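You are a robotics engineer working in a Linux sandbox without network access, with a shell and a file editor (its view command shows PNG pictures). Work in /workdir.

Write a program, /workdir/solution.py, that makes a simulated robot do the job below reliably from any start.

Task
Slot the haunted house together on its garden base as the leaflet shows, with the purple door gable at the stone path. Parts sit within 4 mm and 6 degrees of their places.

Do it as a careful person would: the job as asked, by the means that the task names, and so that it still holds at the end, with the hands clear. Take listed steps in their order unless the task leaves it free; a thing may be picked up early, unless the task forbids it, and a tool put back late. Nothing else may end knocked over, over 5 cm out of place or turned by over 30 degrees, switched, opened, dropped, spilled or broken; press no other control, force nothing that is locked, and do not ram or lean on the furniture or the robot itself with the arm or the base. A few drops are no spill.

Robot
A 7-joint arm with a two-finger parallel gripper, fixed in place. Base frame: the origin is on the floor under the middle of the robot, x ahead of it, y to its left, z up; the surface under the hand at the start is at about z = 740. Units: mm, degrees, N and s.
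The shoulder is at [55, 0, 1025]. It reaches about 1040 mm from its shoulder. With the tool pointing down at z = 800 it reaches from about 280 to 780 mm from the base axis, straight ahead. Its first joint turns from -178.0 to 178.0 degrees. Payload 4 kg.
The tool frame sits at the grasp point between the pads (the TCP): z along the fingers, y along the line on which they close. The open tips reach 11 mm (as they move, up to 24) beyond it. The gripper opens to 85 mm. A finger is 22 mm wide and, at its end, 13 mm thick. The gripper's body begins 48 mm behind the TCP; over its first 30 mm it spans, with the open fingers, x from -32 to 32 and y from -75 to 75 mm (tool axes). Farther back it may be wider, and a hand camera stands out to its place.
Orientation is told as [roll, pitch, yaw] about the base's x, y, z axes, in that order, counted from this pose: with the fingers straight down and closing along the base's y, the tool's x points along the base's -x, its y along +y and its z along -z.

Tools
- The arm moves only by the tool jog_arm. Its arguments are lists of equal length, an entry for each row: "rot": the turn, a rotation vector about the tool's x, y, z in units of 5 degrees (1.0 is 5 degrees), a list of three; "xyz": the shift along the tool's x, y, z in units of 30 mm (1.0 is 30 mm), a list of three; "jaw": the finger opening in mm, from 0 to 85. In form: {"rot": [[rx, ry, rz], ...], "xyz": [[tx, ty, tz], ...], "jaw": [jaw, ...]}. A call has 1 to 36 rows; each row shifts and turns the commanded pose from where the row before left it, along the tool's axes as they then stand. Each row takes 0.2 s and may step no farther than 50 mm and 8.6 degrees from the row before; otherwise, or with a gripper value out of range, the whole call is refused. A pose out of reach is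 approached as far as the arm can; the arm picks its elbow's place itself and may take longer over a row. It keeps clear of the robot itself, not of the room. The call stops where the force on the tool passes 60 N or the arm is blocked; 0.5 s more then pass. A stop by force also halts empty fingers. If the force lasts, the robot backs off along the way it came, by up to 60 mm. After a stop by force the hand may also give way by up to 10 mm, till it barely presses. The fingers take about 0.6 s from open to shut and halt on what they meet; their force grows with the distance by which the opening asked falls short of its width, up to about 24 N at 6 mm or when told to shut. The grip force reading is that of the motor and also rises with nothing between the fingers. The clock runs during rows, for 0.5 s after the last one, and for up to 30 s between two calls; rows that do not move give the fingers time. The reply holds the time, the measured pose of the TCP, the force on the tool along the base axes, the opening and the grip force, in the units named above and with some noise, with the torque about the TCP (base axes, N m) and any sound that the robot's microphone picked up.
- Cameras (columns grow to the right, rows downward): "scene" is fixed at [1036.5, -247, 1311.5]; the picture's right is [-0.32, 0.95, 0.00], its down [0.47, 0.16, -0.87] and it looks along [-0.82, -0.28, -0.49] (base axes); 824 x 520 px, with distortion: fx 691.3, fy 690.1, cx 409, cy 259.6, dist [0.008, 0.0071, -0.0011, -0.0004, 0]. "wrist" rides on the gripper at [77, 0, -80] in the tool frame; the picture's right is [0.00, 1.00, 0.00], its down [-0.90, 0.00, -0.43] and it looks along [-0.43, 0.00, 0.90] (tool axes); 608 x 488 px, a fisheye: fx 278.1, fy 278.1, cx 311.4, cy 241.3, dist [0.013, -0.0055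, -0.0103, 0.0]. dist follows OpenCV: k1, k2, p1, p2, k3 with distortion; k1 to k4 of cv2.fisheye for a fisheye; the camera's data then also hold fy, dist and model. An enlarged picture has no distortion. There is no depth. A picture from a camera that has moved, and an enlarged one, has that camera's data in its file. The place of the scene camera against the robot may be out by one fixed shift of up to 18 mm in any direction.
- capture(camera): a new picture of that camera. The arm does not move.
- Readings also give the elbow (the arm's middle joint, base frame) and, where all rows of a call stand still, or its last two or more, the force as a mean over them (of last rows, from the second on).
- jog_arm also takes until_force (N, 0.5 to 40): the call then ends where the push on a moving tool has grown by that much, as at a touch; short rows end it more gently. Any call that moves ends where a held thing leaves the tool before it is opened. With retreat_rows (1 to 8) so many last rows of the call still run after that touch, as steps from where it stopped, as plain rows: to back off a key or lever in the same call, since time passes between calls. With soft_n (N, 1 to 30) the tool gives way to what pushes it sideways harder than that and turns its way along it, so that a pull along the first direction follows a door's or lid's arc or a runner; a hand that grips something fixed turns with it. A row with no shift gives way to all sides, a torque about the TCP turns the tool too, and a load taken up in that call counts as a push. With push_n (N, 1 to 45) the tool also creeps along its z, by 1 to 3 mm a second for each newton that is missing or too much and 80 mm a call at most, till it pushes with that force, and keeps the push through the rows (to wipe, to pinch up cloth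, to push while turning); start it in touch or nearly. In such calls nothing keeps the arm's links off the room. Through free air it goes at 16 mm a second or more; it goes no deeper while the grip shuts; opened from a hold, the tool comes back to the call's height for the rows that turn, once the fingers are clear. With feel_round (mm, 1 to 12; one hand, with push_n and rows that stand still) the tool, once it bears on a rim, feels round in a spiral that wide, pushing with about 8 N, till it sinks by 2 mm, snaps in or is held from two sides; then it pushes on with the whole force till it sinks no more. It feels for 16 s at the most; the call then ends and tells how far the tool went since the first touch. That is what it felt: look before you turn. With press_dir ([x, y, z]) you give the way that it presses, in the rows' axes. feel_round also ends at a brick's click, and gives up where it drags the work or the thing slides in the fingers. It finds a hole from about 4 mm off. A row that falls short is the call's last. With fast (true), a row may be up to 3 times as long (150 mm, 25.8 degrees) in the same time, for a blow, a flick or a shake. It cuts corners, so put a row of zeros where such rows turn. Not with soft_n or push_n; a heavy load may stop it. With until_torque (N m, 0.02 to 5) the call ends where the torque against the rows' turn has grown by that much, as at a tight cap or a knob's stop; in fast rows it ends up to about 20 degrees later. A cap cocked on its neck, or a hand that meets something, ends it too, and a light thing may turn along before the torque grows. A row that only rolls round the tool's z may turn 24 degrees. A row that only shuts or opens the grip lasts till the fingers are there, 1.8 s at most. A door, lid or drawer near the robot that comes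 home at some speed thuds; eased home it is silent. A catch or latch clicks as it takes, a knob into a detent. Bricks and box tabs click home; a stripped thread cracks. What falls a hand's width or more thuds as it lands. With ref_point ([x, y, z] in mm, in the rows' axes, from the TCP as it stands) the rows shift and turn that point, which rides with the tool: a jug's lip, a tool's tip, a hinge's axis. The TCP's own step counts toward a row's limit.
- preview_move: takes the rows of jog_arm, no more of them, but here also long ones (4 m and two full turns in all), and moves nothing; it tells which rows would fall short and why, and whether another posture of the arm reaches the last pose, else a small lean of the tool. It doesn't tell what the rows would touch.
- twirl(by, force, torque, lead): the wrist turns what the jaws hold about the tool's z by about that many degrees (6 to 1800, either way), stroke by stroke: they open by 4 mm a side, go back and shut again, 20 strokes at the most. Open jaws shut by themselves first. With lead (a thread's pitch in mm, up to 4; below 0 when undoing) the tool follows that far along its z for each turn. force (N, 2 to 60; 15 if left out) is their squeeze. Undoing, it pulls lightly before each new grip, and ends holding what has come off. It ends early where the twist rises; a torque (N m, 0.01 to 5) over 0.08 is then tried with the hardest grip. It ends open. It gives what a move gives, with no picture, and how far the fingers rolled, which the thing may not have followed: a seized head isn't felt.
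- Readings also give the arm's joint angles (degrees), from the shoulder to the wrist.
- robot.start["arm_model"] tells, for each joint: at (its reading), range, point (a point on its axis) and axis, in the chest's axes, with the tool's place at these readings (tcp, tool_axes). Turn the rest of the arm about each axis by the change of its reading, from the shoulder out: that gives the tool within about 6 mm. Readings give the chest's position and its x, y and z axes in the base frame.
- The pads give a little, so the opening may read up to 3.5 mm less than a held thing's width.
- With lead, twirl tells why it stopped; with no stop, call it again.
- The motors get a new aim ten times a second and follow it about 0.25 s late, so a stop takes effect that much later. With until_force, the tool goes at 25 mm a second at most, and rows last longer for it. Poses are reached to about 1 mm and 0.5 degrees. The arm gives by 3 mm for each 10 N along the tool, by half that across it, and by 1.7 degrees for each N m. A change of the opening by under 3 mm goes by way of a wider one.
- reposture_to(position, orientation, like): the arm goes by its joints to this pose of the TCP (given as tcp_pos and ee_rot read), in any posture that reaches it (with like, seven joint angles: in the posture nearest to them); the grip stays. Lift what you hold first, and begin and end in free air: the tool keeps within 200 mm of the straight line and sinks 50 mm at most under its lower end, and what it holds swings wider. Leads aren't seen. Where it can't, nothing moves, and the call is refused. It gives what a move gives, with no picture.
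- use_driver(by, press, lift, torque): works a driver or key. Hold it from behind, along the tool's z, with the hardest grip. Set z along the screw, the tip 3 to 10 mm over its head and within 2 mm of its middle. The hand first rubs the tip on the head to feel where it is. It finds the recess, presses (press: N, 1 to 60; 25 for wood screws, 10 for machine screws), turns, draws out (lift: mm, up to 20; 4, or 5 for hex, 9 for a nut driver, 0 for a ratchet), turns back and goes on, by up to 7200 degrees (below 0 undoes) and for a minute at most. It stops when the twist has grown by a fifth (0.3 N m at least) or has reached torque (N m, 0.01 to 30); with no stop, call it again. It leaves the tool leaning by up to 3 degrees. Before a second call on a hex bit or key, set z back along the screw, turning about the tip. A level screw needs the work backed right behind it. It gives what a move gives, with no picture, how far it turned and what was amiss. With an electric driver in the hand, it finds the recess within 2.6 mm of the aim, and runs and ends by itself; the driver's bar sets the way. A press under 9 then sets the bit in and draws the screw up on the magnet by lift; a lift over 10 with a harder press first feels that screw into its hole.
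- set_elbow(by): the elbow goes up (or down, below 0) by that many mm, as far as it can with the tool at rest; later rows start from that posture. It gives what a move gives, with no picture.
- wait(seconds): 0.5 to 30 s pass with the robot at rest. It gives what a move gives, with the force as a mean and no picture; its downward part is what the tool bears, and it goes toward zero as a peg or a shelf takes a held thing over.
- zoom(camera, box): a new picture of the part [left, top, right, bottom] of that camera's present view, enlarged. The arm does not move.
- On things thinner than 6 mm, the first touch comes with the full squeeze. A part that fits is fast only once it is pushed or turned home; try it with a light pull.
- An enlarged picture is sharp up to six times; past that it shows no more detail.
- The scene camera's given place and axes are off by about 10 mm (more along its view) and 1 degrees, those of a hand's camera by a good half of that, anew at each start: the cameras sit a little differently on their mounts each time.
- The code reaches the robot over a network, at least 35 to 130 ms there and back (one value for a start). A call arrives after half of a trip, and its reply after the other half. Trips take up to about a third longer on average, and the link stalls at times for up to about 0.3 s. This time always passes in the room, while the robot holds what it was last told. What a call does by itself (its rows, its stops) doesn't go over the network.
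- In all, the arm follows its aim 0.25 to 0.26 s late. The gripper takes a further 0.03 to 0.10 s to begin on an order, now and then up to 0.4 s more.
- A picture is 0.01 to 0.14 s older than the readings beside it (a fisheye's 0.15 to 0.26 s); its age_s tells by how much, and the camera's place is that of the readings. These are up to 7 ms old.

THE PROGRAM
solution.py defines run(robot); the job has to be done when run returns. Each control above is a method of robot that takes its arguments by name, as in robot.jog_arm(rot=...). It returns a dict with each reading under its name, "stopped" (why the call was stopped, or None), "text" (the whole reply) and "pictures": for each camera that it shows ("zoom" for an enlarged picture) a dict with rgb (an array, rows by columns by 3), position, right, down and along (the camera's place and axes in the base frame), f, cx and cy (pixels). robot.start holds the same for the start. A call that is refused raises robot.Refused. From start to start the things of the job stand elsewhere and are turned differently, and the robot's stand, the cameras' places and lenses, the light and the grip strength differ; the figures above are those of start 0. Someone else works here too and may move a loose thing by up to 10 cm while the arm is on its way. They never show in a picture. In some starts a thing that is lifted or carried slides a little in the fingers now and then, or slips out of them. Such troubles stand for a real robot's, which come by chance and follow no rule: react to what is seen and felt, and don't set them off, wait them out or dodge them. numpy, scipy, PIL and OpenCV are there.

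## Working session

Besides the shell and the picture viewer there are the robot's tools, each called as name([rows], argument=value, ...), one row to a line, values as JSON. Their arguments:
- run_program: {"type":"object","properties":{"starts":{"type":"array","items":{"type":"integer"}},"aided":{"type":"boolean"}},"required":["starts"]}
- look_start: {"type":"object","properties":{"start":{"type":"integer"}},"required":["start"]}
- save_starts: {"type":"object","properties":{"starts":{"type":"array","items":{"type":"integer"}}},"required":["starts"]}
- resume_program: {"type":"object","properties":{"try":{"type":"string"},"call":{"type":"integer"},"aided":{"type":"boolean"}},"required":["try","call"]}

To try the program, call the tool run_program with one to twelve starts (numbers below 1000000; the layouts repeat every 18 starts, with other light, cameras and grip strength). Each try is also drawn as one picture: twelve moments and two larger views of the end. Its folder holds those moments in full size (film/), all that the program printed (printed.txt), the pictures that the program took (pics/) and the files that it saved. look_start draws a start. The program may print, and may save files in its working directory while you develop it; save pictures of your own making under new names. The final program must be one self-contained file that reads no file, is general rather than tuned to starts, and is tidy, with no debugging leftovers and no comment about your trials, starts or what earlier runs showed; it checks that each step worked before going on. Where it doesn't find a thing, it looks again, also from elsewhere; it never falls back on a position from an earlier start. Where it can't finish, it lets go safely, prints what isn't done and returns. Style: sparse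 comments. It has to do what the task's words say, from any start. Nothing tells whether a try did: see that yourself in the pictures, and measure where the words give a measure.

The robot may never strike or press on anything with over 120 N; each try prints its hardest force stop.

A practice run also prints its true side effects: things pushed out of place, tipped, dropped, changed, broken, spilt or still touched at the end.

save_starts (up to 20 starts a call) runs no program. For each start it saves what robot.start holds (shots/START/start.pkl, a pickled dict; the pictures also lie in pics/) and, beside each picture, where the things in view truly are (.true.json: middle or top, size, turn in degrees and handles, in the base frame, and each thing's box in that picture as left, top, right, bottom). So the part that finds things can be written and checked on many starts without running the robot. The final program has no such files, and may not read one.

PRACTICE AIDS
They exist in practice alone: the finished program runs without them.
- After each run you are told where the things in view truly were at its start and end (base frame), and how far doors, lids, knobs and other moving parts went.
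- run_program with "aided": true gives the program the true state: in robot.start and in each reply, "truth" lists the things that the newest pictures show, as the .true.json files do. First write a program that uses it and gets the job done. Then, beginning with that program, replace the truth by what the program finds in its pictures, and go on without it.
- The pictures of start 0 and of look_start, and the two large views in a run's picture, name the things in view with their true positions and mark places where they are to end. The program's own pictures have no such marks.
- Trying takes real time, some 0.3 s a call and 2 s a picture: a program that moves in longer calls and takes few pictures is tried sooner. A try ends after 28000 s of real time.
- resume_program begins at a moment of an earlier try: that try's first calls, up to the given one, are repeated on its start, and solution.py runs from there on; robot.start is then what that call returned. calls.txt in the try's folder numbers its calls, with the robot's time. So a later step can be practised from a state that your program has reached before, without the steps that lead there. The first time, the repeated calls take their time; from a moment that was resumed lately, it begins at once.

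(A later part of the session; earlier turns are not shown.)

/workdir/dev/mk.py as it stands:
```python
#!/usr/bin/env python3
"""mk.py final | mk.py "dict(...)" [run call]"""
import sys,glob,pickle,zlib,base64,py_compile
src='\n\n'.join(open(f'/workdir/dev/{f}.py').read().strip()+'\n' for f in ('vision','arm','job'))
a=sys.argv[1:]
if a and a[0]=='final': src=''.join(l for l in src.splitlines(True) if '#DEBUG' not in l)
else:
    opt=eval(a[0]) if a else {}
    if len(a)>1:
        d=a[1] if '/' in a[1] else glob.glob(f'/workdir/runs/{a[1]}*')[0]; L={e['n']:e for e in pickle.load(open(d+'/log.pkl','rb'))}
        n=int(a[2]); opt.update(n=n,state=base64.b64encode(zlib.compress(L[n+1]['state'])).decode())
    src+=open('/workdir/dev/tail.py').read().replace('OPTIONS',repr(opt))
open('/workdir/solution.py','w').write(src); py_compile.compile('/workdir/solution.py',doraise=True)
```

```bash
cd /workdir; sed -n 330,660p dev/job.py
```

```text
                + [Place(part.rack, part.slot @ flip, SLOT_DEPTH, RACKED) for flip in flips if part.rack])

    def ledges(self, part, relief):
        """Places where a plate can lie with its top end over an edge and a finger can get under it, with their costs."""
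        lying = pose((0, OVERHANG, 2), (-90, 0, 0)) @ flat(0, 0, -part.corners[:, 2].max(), 180 * (part.T[2, 1] < 0)) @ flat(0, 0, 0, 180)
        foot = part.corners[part.corners[:, 2] < part.corners[:, 2].min() + 1]
        for stand in [thing for thing in self.world if thing.kind in FREE_SPOTS]:
            for side in range(4):
                along, out = stand.corners.max(0)[[side % 2, 1 - side % 2]]
                for x in np.linspace(25 - along, along - 25, int(along / 15)):
                    for yaw in (-25, 0, 25):
                        place = Place(stand, flat(0, 0, 0, 90 * side) @ flat(x, out, 0, yaw) @ lying, 0, LOOSE)
                        there = stand.T @ place.local
                        if relief.gaps(carry(there, foot)).max() < 5 and relief.gaps(carry(there, 1.04 * part.skin)).min() > -1:
                            costs = [cost for cost, _ in self.takes(part, there, SCOOP, relief)]
                            if costs:
                                yield min(costs), place

    def arch(self, a, b, part, hold, opening, relief):
        """How far above the line from a to b the hand and its load have to pass."""
        points = np.vstack([hand_points(opening), carry(hold, part.skin[::3])])
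        return 12 - min(relief.gaps(carry(T, points)).min() for T in self.arm.path(a, b, 10, eased=False))

    def moves(self, part):
        """The grasps and places by which a part can be brought on, the easiest first."""
        relief, options = self.relief(part), []
        takes = [take for way in (FACES, SCOOP) for take in self.takes(part, part.T, way, relief)]
        for place in self.places(part):
            for cost, grasp in takes if place.stage < part.stage else []:
                give = place.stand.T @ place.local @ grasp.tool
                if tilt_of(give) < 58 and self.room_for(give, grasp.opening, relief):
                    cost += self.strain(raised(give, place.depth + 12)) + 40 * place.stage
                    if part.kind == 'roof':
                        cost += 2 * tilt_of(give) + 25 * abs(grasp.tool[0, 1])
                    options.append((cost, grasp, place))
        takes = list(self.takes(part, part.T, EDGES, relief)) if part.stage == LOOSE else []
        for later, place in sorted(self.ledges(part, relief), key=lambda ledge: ledge[0])[:60] if takes else []:
            for cost, grasp in takes:
                take, give = part.T @ grasp.tool, place.stand.T @ place.local @ grasp.tool
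                if tilt_of(give) < 5 and self.arm.stretch(give) < REACH and self.room_for(give, grasp.opening, relief):
                    height = self.arch(take, give, part, inv(grasp.tool), grasp.opening, relief)
                    options.append((cost + later + self.strain(give) + 60 + 0.5 * height + 0.1 * norm(give[:3, 3] - take[:3, 3]), grasp, place))
        return sorted(options, key=lambda option: option[0])

    def plan(self, kind):
        """The part of this kind to handle next, how to hold it and where to put it."""
        waiting = [p for p in self.parts if p.kind == kind and p.stage != SEATED]
        options = []
        for part in [p for p in waiting if p.stage == max(q.stage for q in waiting)]:
            for cost, grasp, place in self.moves(part)[:15]:
                take, give = way_in(part, part.T, grasp)[0], place.stand.T @ place.local @ grasp.tool
                if not part.fallen or self.arm.can_pass([self.over(take), self.arm.drawn_in(take, REACH), self.over(take),
                                                         self.over(give), self.arm.drawn_in(give, REACH)]):
                    options.append((cost, part, grasp, place))
                    print(f'plan {kind} cost {cost:.0f} stage {part.stage}>{place.stage} on {place.stand.kind} way {grasp.way} {grasp.width} at', grasp.tool[::2, 3].round(), 'tilt', round(tilt_of(take)), round(tilt_of(give)), 'stretch', round(self.arm.stretch(take)), round(self.arm.stretch(give)), 'twist', round(self.arm.twist(take)), round(self.arm.twist(give)))  #DEBUG
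                    break
        if not options:
            raise Trouble(f'there is no room for the hand at the {kind}')
        return min(options, key=lambda o: o[0])[1:]

    def over(self, T, limit=REACH - 8):
        """T, or the pose above it at which the hand and its load clear everything on the way there."""
        top = max([self.table + THICK + 122] + [carry(t.T, t.corners)[:, 2].max() for t in self.world if t is not self.held])
        points = np.array([(x, 0, z) for x, z in ((-11, 30), (11, 30), (95, -70))], float)
        if self.held:
            points = np.vstack([points, carry(self.held.local, self.held.corners)])
        hang = max(-(points @ P[2, :3]).min() for P in self.arm.path(self.arm.aim, T, 200, eased=False))
        return self.arm.drawn_in(raised(T, max(0, top + hang + 14 - T[2, 3])), limit)

    # -- handling

    def approach(self, stand, local, rise):
        """Comes down to rise above a tool pose that is given on a stand. False if the stand has been moved."""
        arm = self.arm
        arm.travel(self.over(lifted(stand.T @ local, rise)))
        if not self.relocate(stand):
            return False
        goal = arm.drawn_in(lifted(stand.T @ local, rise), REACH)
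        if arm.aim[2, 3] - goal[2, 3] < 8:
            return True
        if arm.creep(goal, 5):
            arm.move(raised(arm.aim, 15), 8)
        return self.relocate(stand)

    def draw_near(self, stand, T):
        """If the tool pose T on a stand is out of reach, slides the stand closer under the fingertips."""
        arm = self.arm
        if arm.stretch(T) <= REACH or stand.kind not in FREE_SPOTS:
            return False
        shift = arm.drawn_in(T, REACH - 6)[:3, 3] - T[:3, 3]
        spots = [flat(x, y, 0, yaw) @ DOWN @ pose(turn=(0, lean, 0)) @ pose((0, 0, -tip_of(0)))
                 for yaw in (0, 90, 180, 270) for lean in (-24, -12, 0, 12, 24) for x, y in FREE_SPOTS[stand.kind]]
        spots.sort(key=lambda s: self.strain(raised(stand.T @ s, 30)) + 0.3 * norm(s[:2, 3]))
        relief = self.relief(stand)
        spot = next((s for s in spots if self.room_for(stand.T @ s, 20, relief)), None)
        if spot is None or arm.stretch(stand.T @ spot) > REACH:
            raise Trouble(f'the {stand.kind} is out of reach')
        print('slide', stand.kind, shift.round(1), vector_of(spot @ inv(DOWN)).round())  #DEBUG
        arm.jaw = 0
        if self.approach(stand, spot, 70):
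            if arm.creep(raised(stand.T @ spot, -5), 3, 4) and arm.T[2, 3] < (stand.T @ spot)[2, 3] + 6:
                goal = pose(shift * (1 + 3 / norm(shift))) @ arm.aim
                arm.jog([arm.aim] * 4 + arm.path(arm.aim, goal, max(2, norm(shift) / 30), eased=False), push_n=6)
                stand.local = pose(shift) @ stand.local
            arm.move(raised(arm.aim, 15), 8)
            arm.travel(self.over(arm.aim))
            self.relocate(stand)
        return True

    def headroom(self, part, T):
        """How far the tool has to rise from T for the fingertips to be well clear of a part."""
        return carry(inv(upward(T)) @ part.T, part.corners)[:, 2].max() + 36

    def reach_for(self, kind):
        """Plans a move and brings the open hand over the part."""
        for _ in range(10):
            part, grasp, place = self.plan(kind)
            stand, take = part.parent or part, way_in(part, part.T, grasp)[0]
            if (self.draw_near(place.stand, raised(place.stand.T @ place.local @ grasp.tool, place.depth + 12))
                    or self.draw_near(stand, raised(take, 20))):
                continue
            self.arm.jaw = grasp.opening
            if self.approach(stand, inv(stand.T) @ take, self.headroom(part, take)):
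                return part, grasp, place
        raise Trouble(f'the {kind} could not be approached')

    def pick(self, part, grasp):
        """Takes a part with the open hand that is over it, and lifts it a little."""
        arm, (goal, *arc) = self.arm, way_in(part, part.T, grasp)
        above = lifted(goal, 0 if grasp.way == FACES else 7)
        blocked = arm.creep(above, 6)
        if not blocked:
            arm.settle(above, within=0.8, tries=5)
            if grasp.way != FACES and arm.creep(lifted(arm.aim, -9), 2, 1):
                blocked = (inv(goal) @ arm.T)[2, 3] < -2.5
                arm.aim = lifted(arm.aim, max(tip_of(grasp.width) - tip_of(grasp.opening) - 1, 0))
        print('  at grip', blocked, vector_of(inv(goal) @ arm.T).round(2), arm.now['contact_force'])  #DEBUG
        if arc and not blocked:
            arm.follow([raised(T, (arm.T - goal)[2, 3] * (k == 0)) for k, T in enumerate(arc)])
            part.local = propped(part, part.T)
        if blocked or abs(arm.grip(0) - grasp.width) > 0.1 * grasp.width + 1.5:
            part.failed.append(grasp.tool)
            self.lose(part)
            raise Trouble(f'the grip missed the {part.kind}')
        print('  grip', arm.now['opening'], arm.now['gripper_force'], arm.now['contact_force'])  #DEBUG
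        self.held, self.grasp = part, grasp
        self.origin = Place(part.parent, part.local, SLOT_DEPTH, part.stage)
        part.put(part.T, arm)
        self.square_in_pads()
        self.first_hold = part.local
        self.measure_hold(moved=bool(arc))
        self.first_hold = part.local
        arm.creep(lifted(arm.aim, 17), 8, 4)
        self.measure_hold()
        if self.origin.stand and norm(carry(part.local @ inv(self.first_hold), (0, 0, 0))) > 8:
            raise Trouble(f'the {part.kind} slid in the fingers')

    def square_in_pads(self):
        """Puts the held part in the nearest pose that the flat pads allow."""
        hold = self.held.local
        k = np.argmax(abs(hold[1, :3]))
        square = np.cross(hold[:3, k] * np.sign(hold[1, k]), (0, 1, 0))
        centre = carry(hold, self.grasp.tool[:3, 3])
        self.held.local = pose(centre * (1, 0, 1), np.degrees(square)) @ pose(-centre) @ hold

    def measure_hold(self, moved=True):
        """Measures where the part is in the fingers, allowing for a slide since it was gripped."""
        arm, part = self.arm, self.held
        if abs(arm.now['opening'] - self.grasp.width) > 0.15 * self.grasp.width + 1.5:
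            raise Trouble(f'the {part.kind} slipped')
        before = part.T
        seen = carry(before, part.corners[(carry(part.local, part.corners)[:, 0] > 5) | (self.grasp.way == EDGES)])
        view, holds = self.picture(np.vstack([seen, seen - (0, 0, 15)])), [part.local]
        if self.grasp.way == EDGES:
            hinge, slack, reaches = arm.T @ pose((0, 0, tip_of(self.grasp.width))), [2, 0.5, 1, 2, 4, 3], [4, 2, 1, 0.7]
        else:
            hinge, reaches = upward(arm.T), [1.8, 1, 0.6, 0.5]
            slack = [3] * 6 if part.kind == 'roof' else [0.3, 0.3, 3, 0.3, 0.3, 0.3] if moved else [1, 0.3, 0.2, 0.3, 0.3, 0.3]
            if moved:
                bite = 25 - carry(self.first_hold, part.corners)[:, 2].min()
                holds = [inv(arm.T) @ lifted(arm.T, -slide) @ self.first_hold for slide in np.arange(-8, bite, 4)]
        fits = []
        for part.local in holds:
            share = fit([view], part, self.world, slack, reaches, hinge)
            fits.append((share - 0.004 * norm(carry(part.T, part.middle) - carry(before, part.middle)), part.local))
        share, part.local = max(fits, key=lambda f: f[0])
        print(f'  hold {share:.2f}', np.round([f[0] for f in fits], 2), vector_of(inv(hinge) @ part.T @ inv(before) @ hinge).round(2))  #DEBUG
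        hook(self, part)  #DEBUG

    def insert(self, place):
        """Lowers the held part into a place until it is both felt and seen to be at the bottom."""
        arm, part, stand = self.arm, self.held, place.stand
        nudges, near = [0, 0, 0.8, -0.8, 1.5, -1.5, 0, 0], False
        for _ in range(14):
            near = self.relocate(stand) if near else self.approach(stand, place.local @ inv(part.local), place.depth + 12)
            if not near:
                continue
            self.measure_hold()
            goal = stand.T @ place.local @ pose((0, nudges.pop(0), 0)) @ inv(part.local)
            entry = raised(goal, place.depth + 3)
            if arm.stretch(entry) > REACH + 4:
                raise Trouble(f'the place of the {part.kind} is out of reach')
            if not arm.creep(entry, 4):
                arm.settle(entry, carry(part.local, foot_of(part, place)))
            print('  entry', shortfall(part, place).round(2), turn_of(inv(stand.T @ place.local) @ part.T).round(2))  #DEBUG
            bottom = raised(arm.aim, goal[2, 3] - arm.T[2, 3])
            touched = place.depth > 30 and arm.creep(raised(bottom, 12), 4, 3) or arm.creep(raised(bottom, -7), 4, 1.5)
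            print('  down', touched, shortfall(part, place).round(2), arm.now['contact_force'])  #DEBUG
            if touched:
                near = self.relocate(stand)
                self.measure_hold()
                miss = shortfall(part, place)
                print('  seated', near, miss.round(2))  #DEBUG
                if near and norm(miss[:2]) < 3 and -7 < miss[2] < 5.5:
                    return
            arm.move(raised(arm.aim, place.depth + 10 - shortfall(part, place)[2]), 8)
            if not nudges:
                break
        raise Trouble(f'the {part.kind} would not go in')

    def release(self):
        arm, part = self.arm, self.held
        part.put(part.T, None)
        self.held = None
        arm.grip(min(self.grasp.opening, arm.now['opening'] + 20))
        arm.move(arm.drawn_in(lifted(arm.aim, max(self.headroom(part, arm.aim) + 4, 10)), REACH), 15)

    def leave_in(self, place):
        """Lets go of the part and checks that it stays."""
        arm, part = self.arm, self.held
        self.release()
        part.parent, part.local, part.stage = place.stand, place.local, place.stage
        across = part.T[:3, 1] * np.sign(part.T[:3, 1] @ (arm.shoulder - part.T[:3, 3]))
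        upright = flat(*part.hinge[:3, 3], bearing(arm.aim[:, 1]) + 90) @ DOWN
        arm.travel(self.over(pose(60 * across) @ (upright if tilt_of(arm.aim) > 33 else arm.aim)))
        self.relocate(place.stand)
        share = fit([self.close_up(part)], part, self.world, [1, 1, 1, 1.5, 1.5, 1], [3, 1.5, 1, 1])
        print(f'  check {share:.2f}', vector_of(inv(place.local) @ part.local).round(2))  #DEBUG
        if share > 0.45 and part.sits_in(place):
            part.local = place.local
        else:
            self.lose(part)

    def lay(self, place):
        """Carries a plate that is held by its edges low over the table, and lays it down."""
        arm, part = self.arm, self.held
        goal = place.stand.T @ place.local @ inv(part.local)
        height = self.arch(arm.aim, goal, part, part.local, self.grasp.opening, self.relief(part))
        corners = [arm.aim, raised(arm.aim, height), raised(goal, height)]
        arm.follow([arm.drawn_in(T, REACH) for a, b in zip(corners, corners[1:]) for T in arm.path(a, b, 25)])
        arm.creep(raised(goal, 8), 4)
        arm.creep(raised(goal, -5), 2, 1.5)
        print('  laid', height, shortfall(part, place).round(2), arm.now['opening'])  #DEBUG
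        self.release()
        if not self.inspect(part):
            self.lose(part)

    def lose(self, part):
        part.put(part.T, None)
        self.world.remove(part)
        self.lost, self.held, part.stage = part, None, LOOSE

    def empty_hand(self):
        """Puts a part that is still held back where it came from, and takes the open hand up."""
        arm, part = self.arm, self.held
        if part and self.origin.stand and arm.now['opening'] > 2:
            try:
                if norm(shortfall(part, self.origin)) > 4:
                    self.insert(self.origin)
                return self.leave_in(self.origin)
            except Trouble as trouble:
                print(f'Setting the {part.kind} down:', trouble)
        if self.held and arm.now['opening'] > 2:
            back = (self.origin.stand.T if self.origin.stand else np.eye(4)) @ self.origin.local @ inv(self.first_hold)
            arm.travel(self.over(back))
            arm.creep(arm.drawn_in(raised(back, -3), REACH), 4, 3)
            self.release()
            self.lose(part)
        elif self.held:
            self.lose(part)
        if arm.jaw == 0:
            arm.grip(min(arm.now['opening'] + 20, 85))
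        arm.travel(self.over(arm.aim))

    def undone(self):
        seated = [part.kind for part in self.parts if part.stage == SEATED]
        return [kind for i, kind in enumerate(STEPS) if STEPS[:i + 1].count(kind) > seated.count(kind)]

    def assemble(self):
        """Takes the steps in their order; a part that goes astray is found and brought back first."""
        for _ in range(40):
            if not self.undone():
                break
            try:
                if self.held or self.lost:
                    self.empty_hand()
                if self.lost:
                    self.locate(self.lost)
                    self.lost = None
                else:
                    part, grasp, place = self.reach_for(self.undone()[0])
                    self.pick(part, grasp)
                    if grasp.way == EDGES:
                        self.lay(place)
                    else:
                        self.insert(place)
                        self.leave_in(place)
            except Trouble as trouble:
                print('Setback:', trouble)
                self.setbacks += 1
                if self.setbacks > 8:
                    break


def run(robot):
    job = Job(robot)
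    try:
        job.survey()
        job.assemble()
        job.empty_hand()
        job.overlook(job.base.T[:3, 3], -150, 0, 0, height=260)
    except Trouble as trouble:
        print('Stopped:', trouble)
    print('Not in place: ' + ', '.join(job.undone()) if job.undone() else 'The house is together.')
```

```bash
cd /workdir; cat dev/tail.py dev/off.py dev/show.py dev/t14.py dev/ev.py dev/slip.py
```

```text
# ======== debugging only
import base64, pickle, time, traceback, zlib
np.set_printoptions(suppress=True, linewidth=200)
_LOG, _TXT, _JOB = [], [], []
_OPT = dict(OPTIONS)


def _pack(j):
    index = lambda t: 'arm' if t is j.arm else things.index(t) if t is not None else None
    things = j.world + [p for p in j.parts if p not in j.world]
    place = lambda p: p and (index(p.stand), p.local, p.depth, p.stage)
    return dict(mount=j.wrist.mount, cast=j.wrist.cast, T=j.arm.T, opening=j.arm.now['opening'],
                arm={k: v for k, v in j.arm.__dict__.items() if k not in ('robot', 'now')},
                whole={k: v for k, v in j.whole.picture.items() if k != 'rgb'}, shape=j.whole.rgb.shape,
                things=[(t.kind, t.local, index(t.parent), t in j.world, (index(t.rack), t.slot, t.stage, t.fallen, t.failed) if isinstance(t, Part) else None) for t in things],
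                table=j.table, back=j.back, lost=index(j.lost), held=index(j.held), grasp=j.grasp and tuple(j.grasp), origin=place(j.origin), first_hold=j.first_hold)


def _unpack(s, robot):
    j = Job.__new__(Job)
    j.robot, j.wrist, j.arm = robot, Camera(), Arm.__new__(Arm)
    j.arm.__dict__.update(s['arm'], robot=robot, now=robot.start)
    j.wrist.mount, j.wrist.cast = s['mount'], s['cast']
    j.whole = View(dict(s['whole'], rgb=np.zeros(s['shape'])), j.wrist)
    things = [Part(k, l) if extra else Thing(k, l) for k, l, _, _, extra in s['things']]
    get = lambda i: j.arm if i == 'arm' else things[i] if i is not None else None
    place = lambda p: p and Place(get(p[0]), *p[1:])
    for t, (_, _, parent, _, extra) in zip(things, s['things']):
        t.parent = get(parent)
        if extra:
            t.rack, t.slot, t.stage, t.fallen, t.failed = get(extra[0]), *(list(extra[1:]) + [[]])[:4]
            t.stage = min(t.stage, LOOSE)
    j.world, j.parts = [t for t, r in zip(things, s['things']) if r[3]], [t for t in things if isinstance(t, Part)]
    j.base, j.table, j.back, j.lost, j.held, j.setbacks = things[0], s['table'], s['back'], get(s['lost']), get(s['held']), 0
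    j.grasp, j.origin, j.first_hold = s['grasp'] and Grasp(*s['grasp']), place(s['origin']), s['first_hold']
    for k, v in _OPT.get('attrs', {}).items():
        setattr(j, k, v)
    return j


class _Spy:
    def __init__(self, robot):
        self._r, self.start, self.Refused, self.n, self.last = robot, robot.start, robot.Refused, _OPT.get('n', 0), robot.start

    def __getattr__(self, name):
        def call(**kw):
            state = pickle.dumps(_pack(_JOB[-1]))
            r = getattr(self._r, name)(**kw)
            self.n += 1
            if 'tcp_pos' in r:
                self.last = r
            if r.get('stopped') and 'as much as was asked' not in r['stopped']:
                print('    !!', r['stopped'])
            for line in r['text'].split('\n'):
                if any(w in line for w in ('sound', 'heard', 'micro', 'thud', 'click')):
                    print('    !!', self.n, line[:250])
            _LOG.append(dict(state=state, n=self.n, name=name, kw=kw, last={k: v for k, v in self.last.items() if k not in ('pictures', 'text', 'truth')}, text=r['text'],
                             truth=r.get('truth'), pic={c: {k: v for k, v in p.items() if k != 'rgb'} for c, p in r.get('pictures', {}).items()}))
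            return r
        return call


_NAMES = {'tree': 'bare tree', 'side': 'house side', 'roof': 'house roof'}


def hook(job, p):
    truth = _LOG[-1]['truth'] if _LOG else None
    mid = carry(p.T, p.middle)
    ts = [t for t in truth or [] if t['name'] == _NAMES.get(p.kind, p.kind)]
    if ts:
        t = min(ts, key=lambda t: norm(mid - t['centre']))
        d = (mid - job.arm.offset - t['centre']) @ p.T[:3, :3]
        tilt = np.degrees(np.arccos(min(1, p.T[2, 2])))
        print('     truth: est-true', d.round(1), 'tilt est/true', round(tilt, 1), t['tilt'], '<<<<<' if norm(d) > 2.2 or abs(tilt - t['tilt']) > 1.6 else '')


_print = print
_spy = None


def print(*a):
    line = f'[{_spy.n if _spy else 0} {_spy.last.get("t", 0) if _spy else 0:.0f}s] ' + ' '.join(str(x) for x in a)
    _TXT.append(line)
    if _OPT.get('loud') or str(a[0]).startswith(('Setback', 'Setting', 'Stopped', 'Not in', 'The house', 'DROP')):
        _print(line)


def _sabotage(job):
    """Practice drops: lets go of a part at a chosen point."""
    drops = _OPT.get('drops')
    if not drops:
        return
    key = tuple(np.round(job.base.T[:2, 3]))
    rng = np.random.default_rng(int(abs(job.wrist.mount[0, 3]) * 1e4) + _OPT.get('seed', 0))
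    kinds = [drops[rng.integers(len(drops))]] if _OPT.get('one') else list(drops)
    for kind in _OPT.get('skip', []):
        STEPS.remove(kind)
    if _OPT.get('one') == 'only':
        STEPS[:] = {'window gable': STEPS[:1], 'door gable': STEPS[:2], 'side': STEPS[:4], 'roof': STEPS[:5]}.get(kinds[0], kinds)
    insert = job.insert

    def dropping(place):
        part, arm = job.held, job.arm
        if part.kind in kinds and place.stage == SEATED:
            kinds.remove(part.kind)
            a, b = arm.aim, place.stand.T @ place.local @ inv(part.local)
            legs = [(a, job.over(a)), (job.over(a), job.over(b)), (job.over(b), raised(b, place.depth + 12))]
            leg, t = _OPT.get('leg', rng.integers(3)), _OPT.get('t', rng.uniform(0.1, 0.9))
            for p, q in legs[:leg]:
                arm.travel(q)
            path = arm.path(*legs[leg], 10, eased=False)
            arm.travel(arm.drawn_in(path[int(t * len(path))] @ pose(turn=rng.normal(0, 2.5, 3))))
            print('DROP', part.kind, leg, round(t, 2), carry(part.T, (0, 0, 0)).round())
            arm.jaw = 12 + job.grasp.width
            arm.jog([arm.aim] * 5)
            arm.grip(0)
        return insert(place)
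    job.insert = dropping


_init, _survey = Job.__init__, Job.survey


def _new_init(self, robot):
    _JOB.append(self)
    if 'state' in _OPT:
        self.__dict__.update(_unpack(pickle.loads(zlib.decompress(base64.b64decode(_OPT['state']))), robot).__dict__)
        self.arm.aim = self.arm.T
    else:
        _init(self, robot)


def _new_survey(self):
    if 'state' not in _OPT:
        _survey(self)
    if 'steps' in _OPT:
        STEPS[:] = _OPT['steps']
    _sabotage(self)


Job.__init__, Job.survey = _new_init, _new_survey
_run = run


def run(robot):
    global _spy
    _spy = _Spy(robot)
    t = time.time()
    try:
        _run(_spy)
    except Exception:
        print('Stopped', traceback.format_exc())
    finally:
        pickle.dump(_LOG, open('log.pkl', 'wb'))
        open('dbg.txt', 'w').write('\n'.join(_TXT) + '\n')
        _print('real', round(time.time() - t), 'cpu', round(time.process_time()))
import sys, json, pickle, glob, types, os
import numpy as np
src=''.join(open(f'/workdir/dev/{f}.py').read()+'\n' for f in ('vision','arm','job'))+open('/workdir/dev/tail.py').read().replace('OPTIONS','dict(loud=1)')
exec(src)
from dbg import overlay
print=_print
def rundir(run): return run if '/' in str(run) else glob.glob(f'/workdir/runs/{run}*')[0]
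def logof(run):
    d=rundir(run); L=pickle.load(open(d+'/log.pkl','rb'))
    files=sorted(f for f in glob.glob(d+'/pics/*.png') if not f.split('/')[-1].startswith('000'))
    pics=[e for e in L if e['pic']]
    assert len(files)>=len(pics),(len(files),len(pics))
    for e,f in zip(pics,files[len(files)-len(pics):]): e['file']=f
    return {e['n']:e for e in L}
def jobof(e):
    j=_unpack(pickle.loads(e['state']),types.SimpleNamespace(start=e['last'])); j.arm.can_pass=lambda p:True
    return j
def viewof(e,j=None):
    j=j or jobof(e); st=pickle.loads(e['state'])
    pic=dict(list(e['pic'].values())[0]); pic['rgb']=cv2.imread(e['file'])[...,::-1].copy()
    return View(pic,j.wrist,hand_shape(st['T'],st['opening']))
"""show.py run n n ... [run n ...]: pictures with the model as believed just after each"""
import sys; sys.path.insert(0,'/workdir/dev')
from off import *
ims=[]
for a in sys.argv[1:]:
    if not a.isdigit(): L=logof(a); continue
    n=max(k for k in L if k<=int(a) and L[k]["pic"]); v=viewof(L[n]); j=jobof(L[n+1] if n+1 in L else L[n]); j.arm.now=L[n]['last']
    im=overlay(v,j.world,j.world,1.5)
    f=f'/tmp/o{len(ims)}_{n}.png'; cv2.imwrite(f,im); ims.append(f)
os.system(f'python3 /workdir/dev/mont.py /workdir/dev/m.png {min(3,len(ims))} 608 608 '+' '.join(ims))
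"""t14.py run n kind: plan from a logged state"""
import sys,time; sys.path.insert(0,'/workdir/dev')
from off import *
L=logof(sys.argv[1]); j=jobof(L[int(sys.argv[2])]); t=time.time()
try: part,g,pl=j.plan(sys.argv[3] if len(sys.argv)>3 else j.undone()[0]); print(vector_of(pl.local).round(), part.T[:3,1].round(2), (pl.stand.T@pl.local)[:3,1].round(2))
except Trouble as e: print(e)
print(time.time()-t)
"""ev.py what run...: replays relocate / hold / check pictures offline"""
import sys,re; sys.path.insert(0,'/workdir/dev')
from off import *
import off
what=sys.argv[1]
def truth_of(e,name,at):
    ts=[t for t in e['truth'] if t['name']==name]
    return min(ts,key=lambda t:norm(at-t['centre'])) if ts else None
NAME=dict(base='garden base',rack='slotted block',tree='bare tree',side='house side',roof='house roof')
off.print=lambda *a:None
for run in sys.argv[2:]:
    L=logof(run); rows=[]; first={}
    for line in open(rundir(run)+'/dbg.txt'):
        m=re.match(r'\[(\d+) \d+s\] +(relocate|hold|check) (\S+)',line)
        if not m or m[2]!=what: continue
        n=int(m[1]); e=L[n]; j=jobof(e); v=viewof(e,j); j.picture=lambda p=None:v
        if what=='relocate':
            c=[t for t in j.world if t.kind==m[3] and t.parent is None]
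            eye=v.T; t=min(c,key=lambda t:norm(v.project(t.hinge[:3,3])-v.size/2))
            share=j.refine(t,[v],(5,)); mid=t.hinge[:3,3]-j.arm.offset
            tr=truth_of(e,NAME.get(t.kind,t.kind),mid)
            d=(mid-tr['centre']) if tr else np.zeros(3); dy=wrap(2*(bearing(t.T[:,0])-tr['yaw']))/2 if tr and 'yaw' in tr else 0
            rows.append((n,share,*d[:2],dy))
            if share<0.62 or norm(d[:2])>1.8 or abs(dy)>1.1: print(run,n,t.kind,f'{share:.2f}',d[:2].round(1),round(dy,1),'was',line.split(m[3])[1][:6])
        if what=='hold':
            p=j.held; moved='] [' in line and len(line.split('[')[2].split())>1
            if moved and 'h' in first: j.first_hold=first['h']; p.local=first['l']
            j.measure_hold(moved)
            if not moved: first['h']=p.local
            first['l']=p.local
            mid=p.hinge[:3,3]-j.arm.offset; tr=truth_of(e,NAME.get(p.kind,p.kind),mid); d=(mid-tr['centre'])@p.T[:3,:3]
            rows.append((n,0,*d))
            if norm(d)>1.6: print(run,n,p.kind,moved,d.round(1))
    r=np.array(rows); print(run,len(r),'mean',r[:,1:].mean(0).round(2),'sd',r[:,1:].std(0).round(2))
import pickle,sys,numpy as np
from scipy.spatial.transform import Rotation as R
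np.set_printoptions(suppress=True,linewidth=200)
def trace(d,only=False):
    L=pickle.load(open(d+'/log.pkl','rb')); prev=None
    for e in L:
        r=e['last']
        if e['name']!='jog_arm' or not e['truth']: continue
        if e['kw']['jaw'][-1]>0: prev=None; continue
        M=R.from_euler('xyz',r['ee_rot'],degrees=True).as_matrix()@np.diag([-1,1,-1])
        ts=[t for t in e['truth'] if t['name'] in('window gable','door gable','house side','bare tree','ghost','house roof')]
        if not ts: continue
        t=min(ts,key=lambda t:np.linalg.norm(np.array(t['centre'])-r['tcp_pos']))
        rel=(np.array(t['centre'])-r['tcp_pos'])@M
        if np.linalg.norm(rel)>120 or r['opening']<1: rel=rel*np.nan
        ch=prev is not None and np.linalg.norm(rel-prev)>2.2
        if not only or ch: print(d[5:],e['n'],r['t'],t['name'],rel.round(1),'tilt',t['tilt'],'z',r['tcp_pos'][2],'open',r['opening'],r['gripper_force'],r['contact_force'],len(e['kw']['jaw']),'uf' if 'until_force' in e['kw'] else '', '<<< %s'%(rel-prev).round(1) if ch else '', (r['stopped'] or '')[:40])
        prev=rel
if __name__=='__main__':
    only=sys.argv[1]=='-c'
    for d in sys.argv[1+only:]: trace(d,only)
```

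```bash
cd /workdir; python3 dev/t14.py 015_start10 38; python3 dev/t14.py 015_start2 41; python3 dev/t14.py 015_start2 77;  python3 dev/t14.py 015_start2 129; python3 dev/mk.py "dict(drops=['window gable'],one='only')"
```

```text
plan window gable cost 135 stage 2>2 on base way 1 70.9 at [-54.  35.] tilt 1 0 stretch 579 636 twist -22 -12
[15. 26.  2. 90.  0. -0.] [-0.01  0.01  1.  ] [ 0. -0.  1.]
0.613344669342041
plan window gable cost 131 stage 2>2 on base way 1 70.9 at [54. 35.] tilt 0 0 stretch 615 612 twist -108 72
[ 75. -26.   2.  -0. 127. 127.] [-0.  0.  1.] [-0. -0.  1.]
1.1696813106536865
plan window gable cost 128 stage 2>2 on base way 1 70.9 at [-54.  35.] tilt 0 0 stretch 610 622 twist -45 49
[-58. -17.   2.  25. 113. 113.] [-0. -0.  1.] [-0. -0.  1.]
1.1507647037506104
plan window gable cost 141 stage 2>2 on base way 1 70.9 at [-54.  35.] tilt 10 0 stretch 511 622 twist -34 49
[-58. -17.   2.  25. 113. 113.] [-0.02  0.18  0.98] [-0. -0.  1.]
0.8893351554870605
```

run_program(starts=[1,3,5,6,7,8,11,13], aided=true)

```text
start 1: the program ran to its end; ended at 337 s after 194 calls; force stops 0; side effects: none; picture: runs/016_start1/film.png
truly, at the start (base frame, mm): garden base middle [378.0, -553.0, 748.0], turned 79.0 degrees; door gable middle [588.0, -523.0, 811.0], turned -179.0 degrees; window gable middle [164.0, -615.0, 811.0], turned 164.0 degrees; bare tree middle [185.0, -542.0, 796.0], turned 164.0 degrees; ghost middle [584.0, -373.0, 778.0], turned -179.0 degrees; house side middle [586.0, -448.0, 779.0], turned -179.0 degrees; house side middle [205.0, -470.0, 779.0], turned 164.0 degrees; house roof middle [289.0, -323.0, 789.0], turned -9.0 degrees; slotted block middle [185.0, -542.0, 748.0], turned 164.0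 degrees; short leg middle [-154.0, -581.0, 775.0], turned 0.0 degrees; short leg middle [-154.0, -627.0, 775.0], turned 0.0 degrees; long leg middle [-146.0, -673.0, 777.0], turned 0.0 degrees; leg block middle [-150.0, -650.0, 751.0], turned 180.0 degrees; long leg middle [-146.0, -719.0, 777.0], turned 0.0 degrees
truly, at the end (base frame, mm): garden base middle [385.0, -558.0, 748.0], turned 79.0 degrees; door gable middle [588.0, -523.0, 811.0], turned -179.0 degrees; window gable middle [324.0, -575.0, 811.0], turned 80.0 degrees; bare tree middle [185.0, -542.0, 796.0], turned 164.0 degrees; ghost middle [584.0, -373.0, 778.0], turned -179.0 degrees; house side middle [586.0, -448.0, 779.0], turned -179.0 degrees; house side middle [205.0, -470.0, 779.0], turned 164.0 degrees; house roof middle [289.0, -323.0, 789.0], turned -9.0 degrees; slotted block middle [185.0, -542.0, 748.0], turned 164.0 degrees; slotted block middle [586.0, -448.0, 748.0], turned -179.0 degrees; leaflet middle [415.0, -828.0, 873.0], turned 169.0 degrees
[26 49s] DROP window gable 1 0.26 [ 222. -608.  904.]
[126 220s] Setback: the window gable would not go in
[194 337s] The house is together.
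real 459 cpu 38

start 3: the program ran to its end; ended at 892 s after 202 calls; force stops 0; side effects: none; picture: runs/016_start3/film.png
truly, at the start (base frame, mm): garden base middle [368.0, -567.0, 748.0], turned -178.0 degrees; door gable middle [568.0, -529.0, 811.0], turned -179.0 degrees; window gable middle [156.0, -523.0, 811.0], turned 179.0 degrees; bare tree middle [157.0, -448.0, 796.0], turned 179.0 degrees; ghost middle [565.0, -379.0, 778.0], turned -179.0 degrees; house side middle [566.0, -454.0, 779.0], turned -179.0 degrees; house side middle [158.0, -373.0, 779.0], turned 179.0 degrees; house roof middle [404.0, -391.0, 789.0], turned -26.0 degrees; slotted block middle [157.0, -448.0, 748.0], turned 179.0 degrees; slotted block middle [566.0, -454.0, 748.0], turned -179.0 degrees
truly, at the end (base frame, mm): garden base middle [368.0, -567.0, 748.0], turned -178.0 degrees; door gable middle [568.0, -529.0, 811.0], turned -179.0 degrees; window gable middle [229.0, -498.0, 758.0], turned -163.0 degrees; bare tree middle [157.0, -448.0, 796.0], turned 179.0 degrees; ghost middle [565.0, -379.0, 778.0], turned -179.0 degrees; house side middle [566.0, -454.0, 779.0], turned -179.0 degrees; house side middle [158.0, -373.0, 779.0], turned 179.0 degrees; house roof middle [404.0, -391.0, 789.0], turned -26.0 degrees; slotted block middle [157.0, -448.0, 748.0], turned 179.0 degrees; slotted block middle [566.0, -454.0, 748.0], turned -179.0 degrees; leaflet middle [338.0, -833.0, 873.0], turned 167.0 degrees
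[29 52s] DROP window gable 1 0.43 [ 254. -560.  901.]
[35 63s] Setback: the window gable slipped
[55 132s] Setback: the window gable was not found again
[78 231s] Setback: the window gable was not found again
[101 361s] Setback: the window gable was not found again
[124 474s] Setback: the window gable was not found again
[143 546s] Setback: the window gable was not found again
[162 650s] Setback: the window gable was not found again
[181 754s] Setback: the window gable was not found again
[200 857s] Setback: the window gable was not found again
[202 892s] Not in place: window gable
real 1503 cpu 704

start 5: the program ran to its end; ended at 173 s after 98 calls; force stops 0; side effects: none; picture: runs/016_start5/film.png
truly, at the start (base frame, mm): garden base middle [221.0, -617.0, 748.0], turned -175.0 degrees; door gable middle [420.0, -647.0, 811.0], turned 160.0 degrees; window gable middle [16.0, -671.0, 811.0], turned -176.0 degrees; bare tree middle [11.0, -597.0, 796.0], turned -176.0 degrees; ghost middle [471.0, -506.0, 778.0], turned 160.0 degrees; house side middle [445.0, -576.0, 779.0], turned 160.0 degrees; house side middle [6.0, -522.0, 779.0], turned -176.0 degrees; house roof middle [174.0, -435.0, 789.0], turned -119.0 degrees; slotted block middle [445.0, -576.0, 748.0], turned 160.0 degrees
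truly, at the end (base frame, mm): garden base middle [220.0, -613.0, 748.0], turned -175.0 degrees; door gable middle [420.0, -647.0, 811.0], turned 160.0 degrees; window gable middle [253.0, -667.0, 811.0], turned -175.0 degrees; bare tree middle [11.0, -597.0, 796.0], turned -176.0 degrees; ghost middle [471.0, -506.0, 778.0], turned 160.0 degrees; house side middle [445.0, -576.0, 779.0], turned 160.0 degrees; house side middle [6.0, -523.0, 779.0], turned -176.0 degrees; house roof middle [174.0, -435.0, 789.0], turned -119.0 degrees; slotted block middle [11.0, -597.0, 748.0], turned -176.0 degrees; slotted block middle [445.0, -576.0, 748.0], turned 160.0 degrees
[26 50s] DROP window gable 1 0.76 [ 204. -655.  904.]
[32 60s] Setback: the window gable slipped
[98 173s] The house is together.
real 236 cpu 24

start 6: the program ran to its end; ended at 959 s after 226 calls; force stops 0; side effects: none; picture: runs/016_start6/film.png
truly, at the start (base frame, mm): garden base middle [601.0, -369.0, 748.0], turned -132.0 degrees; door gable middle [750.0, -231.0, 811.0], turned -132.0 degrees; window gable middle [498.0, -551.0, 811.0], turned -133.0 degrees; bare tree middle [443.0, -501.0, 796.0], turned -133.0 degrees; ghost middle [639.0, -130.0, 778.0], turned -132.0 degrees; house side middle [694.0, -180.0, 779.0], turned -132.0 degrees; house side middle [387.0, -450.0, 779.0], turned -133.0 degrees; house roof middle [486.0, -218.0, 789.0], turned 120.0 degrees; slotted block middle [694.0, -180.0, 748.0], turned -132.0 degrees
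truly, at the end (base frame, mm): garden base middle [601.0, -369.0, 748.0], turned -132.0 degrees; door gable middle [750.0, -231.0, 811.0], turned -132.0 degrees; window gable middle [477.0, -529.0, 823.0], turned -136.0 degrees; bare tree middle [443.0, -501.0, 796.0], turned -133.0 degrees; ghost middle [639.0, -130.0, 778.0], turned -132.0 degrees; house side middle [694.0, -180.0, 779.0], turned -132.0 degrees; house side middle [388.0, -450.0, 779.0], turned -133.0 degrees; house roof middle [486.0, -218.0, 789.0], turned 120.0 degrees; slotted block middle [443.0, -501.0, 748.0], turned -133.0 degrees; slotted block middle [694.0, -180.0, 748.0], turned -132.0 degrees
[25 48s] DROP window gable 0 0.47 [ 477. -528.  838.]
[31 61s] Setback: the window gable slipped
[55 167s] Setback: the window gable was not found again
[82 274s] Setback: the window gable was not found again
[105 375s] Setback: the window gable was not found again
[128 487s] Setback: the window gable was not found again
[151 601s] Setback: the window gable was not found again
[178 724s] Setback: the window gable was not found again
[201 838s] Setback: the window gable was not found again
[224 953s] Setback: the window gable was not found again
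[226 959s] Not in place: window gable
real 1607 cpu 724

start 7: the program ran to its end; ended at 208 s after 119 calls; force stops 0; side effects: none; picture: runs/016_start7/film.png
truly, at the start (base frame, mm): garden base middle [315.0, -518.0, 748.0], turned -5.0 degrees; door gable middle [541.0, -521.0, 811.0], turned 178.0 degrees; window gable middle [124.0, -526.0, 811.0], turned -174.0 degrees; bare tree middle [116.0, -451.0, 796.0], turned -174.0 degrees; ghost middle [546.0, -371.0, 778.0], turned 178.0 degrees; house side middle [543.0, -446.0, 779.0], turned 178.0 degrees; house side middle [107.0, -377.0, 779.0], turned -174.0 degrees; house roof middle [343.0, -332.0, 789.0], turned -154.0 degrees; slotted block middle [116.0, -451.0, 748.0], turned -174.0 degrees; leaflet middle [334.0, -748.0, 873.0], turned 175.0 degrees; slotted block middle [543.0, -446.0, 748.0], turned 178.0 degrees
truly, at the end (base frame, mm): garden base middle [315.0, -518.0, 748.0], turned -5.0 degrees; door gable middle [541.0, -521.0, 811.0], turned 178.0 degrees; window gable middle [292.0, -460.0, 811.0], turned 175.0 degrees; bare tree middle [116.0, -452.0, 796.0], turned -174.0 degrees; ghost middle [546.0, -371.0, 778.0], turned 178.0 degrees; house side middle [543.0, -446.0, 779.0], turned 178.0 degrees; house side middle [107.0, -377.0, 779.0], turned -174.0 degrees; house roof middle [344.0, -330.0, 789.0], turned -154.0 degrees; slotted block middle [116.0, -452.0, 748.0], turned -174.0 degrees; slotted block middle [543.0, -446.0, 748.0], turned 178.0 degrees; leaflet middle [339.0, -752.0, 873.0], turned 176.0 degrees
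[28 59s] DROP window gable 2 0.67 [ 292. -464.  817.]
[31 63s] Setback: the arm was stopped in row 3: the held thing left the tool; the commanded pose is now the measured one
[76 135s] Setback: the grip missed the window gable
[119 208s] The house is together.
real 288 cpu 29

start 8: the program ran to its end; ended at 862 s after 193 calls; force stops 0; side effects: none; picture: runs/016_start8/film.png
truly, at the start (base frame, mm): garden base middle [310.0, -620.0, 748.0], turned 169.0 degrees; door gable middle [500.0, -584.0, 811.0], turned 176.0 degrees; window gable middle [108.0, -604.0, 811.0], turned 179.0 degrees; bare tree middle [109.0, -529.0, 796.0], turned 179.0 degrees; ghost middle [509.0, -434.0, 778.0], turned 176.0 degrees; house side middle [505.0, -509.0, 779.0], turned 176.0 degrees; house side middle [110.0, -454.0, 779.0], turned 179.0 degrees; house roof middle [315.0, -414.0, 789.0], turned 170.0 degrees; slotted block middle [109.0, -529.0, 748.0], turned 179.0 degrees; slotted block middle [505.0, -509.0, 748.0], turned 176.0 degrees
truly, at the end (base frame, mm): garden base middle [310.0, -620.0, 748.0], turned 169.0 degrees; door gable middle [500.0, -584.0, 811.0], turned 176.0 degrees; window gable middle [109.0, -562.0, 805.0], turned 179.0 degrees; bare tree middle [109.0, -525.0, 796.0], turned 179.0 degrees; ghost middle [509.0, -434.0, 778.0], turned 176.0 degrees; house side middle [505.0, -509.0, 779.0], turned 176.0 degrees; house side middle [110.0, -454.0, 779.0], turned 179.0 degrees; house roof middle [315.0, -414.0, 789.0], turned 170.0 degrees; slotted block middle [109.0, -529.0, 748.0], turned 179.0 degrees; slotted block middle [505.0, -509.0, 748.0], turned 176.0 degrees
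[28 49s] DROP window gable 0 0.81 [ 109. -610.  881.]
[34 61s] Setback: the window gable slipped
[54 128s] Setback: the window gable was not found again
[73 221s] Setback: the window gable was not found again
[96 320s] Setback: the window gable was not found again
[115 421s] Setback: the window gable was not found again
[134 526s] Setback: the window gable was not found again
[153 626s] Setback: the window gable was not found again
[172 730s] Setback: the window gable was not found again
[191 827s] Setback: the window gable was not found again
[193 862s] Not in place: window gable
real 1477 cpu 699

start 11: the program ran to its end; ended at 214 s after 124 calls; force stops 0; side effects: none; picture: runs/016_start11/film.png
truly, at the start (base frame, mm): garden base middle [318.0, -609.0, 748.0], turned -169.0 degrees; door gable middle [510.0, -610.0, 811.0], turned 180.0 degrees; window gable middle [127.0, -556.0, 811.0], turned -173.0 degrees; bare tree middle [118.0, -482.0, 796.0], turned -173.0 degrees; ghost middle [510.0, -460.0, 778.0], turned 180.0 degrees; house side middle [510.0, -535.0, 779.0], turned 180.0 degrees; house side middle [109.0, -407.0, 779.0], turned -173.0 degrees; house roof middle [517.0, -359.0, 789.0], turned -6.0 degrees; slotted block middle [118.0, -482.0, 748.0], turned -173.0 degrees; short leg middle [-204.0, -631.0, 775.0], turned 0.0 degrees; short leg middle [-204.0, -677.0, 775.0], turned 0.0 degrees; long leg middle [-196.0, -723.0, 777.0], turned 0.0 degrees; leg block middle [-200.0, -700.0, 751.0], turned 180.0 degrees; long leg middle [-196.0, -769.0, 777.0], turned 0.0 degrees
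truly, at the end (base frame, mm): garden base middle [320.0, -611.0, 748.0], turned -168.0 degrees; door gable middle [510.0, -610.0, 811.0], turned 180.0 degrees; window gable middle [360.0, -659.0, 811.0], turned 12.0 degrees; bare tree middle [117.0, -481.0, 796.0], turned -173.0 degrees; ghost middle [510.0, -460.0, 778.0], turned 180.0 degrees; house side middle [510.0, -535.0, 779.0], turned 180.0 degrees; house side middle [108.0, -406.0, 779.0], turned -173.0 degrees; house roof middle [517.0, -359.0, 789.0], turned -6.0 degrees; slotted block middle [117.0, -481.0, 748.0], turned -173.0 degrees; slotted block middle [510.0, -535.0, 748.0], turned -180.0 degrees
[26 48s] DROP window gable 1 0.89 [ 331. -630.  905.]
[32 58s] Setback: the window gable slipped
[124 214s] The house is together.
real 300 cpu 31

start 13: the program ran to its end; ended at 85 s after 49 calls; force stops 0; side effects: none; picture: runs/016_start13/film.png
truly, at the start (base frame, mm): garden base middle [224.0, -608.0, 748.0], turned 174.0 degrees; door gable middle [425.0, -582.0, 811.0], turned 175.0 degrees; window gable middle [7.0, -584.0, 811.0], turned 177.0 degrees; bare tree middle [11.0, -509.0, 796.0], turned 177.0 degrees; ghost middle [439.0, -433.0, 778.0], turned 175.0 degrees; house side middle [432.0, -508.0, 779.0], turned 175.0 degrees; house side middle [15.0, -434.0, 779.0], turned 177.0 degrees; house roof middle [199.0, -409.0, 789.0], turned -82.0 degrees; slotted block middle [11.0, -509.0, 748.0], turned 177.0 degrees
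truly, at the end (base frame, mm): garden base middle [224.0, -608.0, 748.0], turned 174.0 degrees; door gable middle [425.0, -582.0, 811.0], turned 175.0 degrees; window gable middle [245.0, -667.0, 811.0], turned 174.0 degrees; bare tree middle [11.0, -509.0, 796.0], turned 177.0 degrees; ghost middle [439.0, -433.0, 778.0], turned 175.0 degrees; house side middle [432.0, -508.0, 779.0], turned 175.0 degrees; house side middle [15.0, -434.0, 779.0], turned 177.0 degrees; house roof middle [199.0, -409.0, 789.0], turned -82.0 degrees; slotted block middle [11.0, -509.0, 748.0], turned 177.0 degrees; slotted block middle [432.0, -508.0, 748.0], turned 175.0 degrees; leaflet middle [181.0, -843.0, 873.0], turned 171.0 degrees
[27 51s] DROP window gable 2 0.75 [ 245. -659.  807.]
[49 85s] The house is together.
real 131 cpu 17
```

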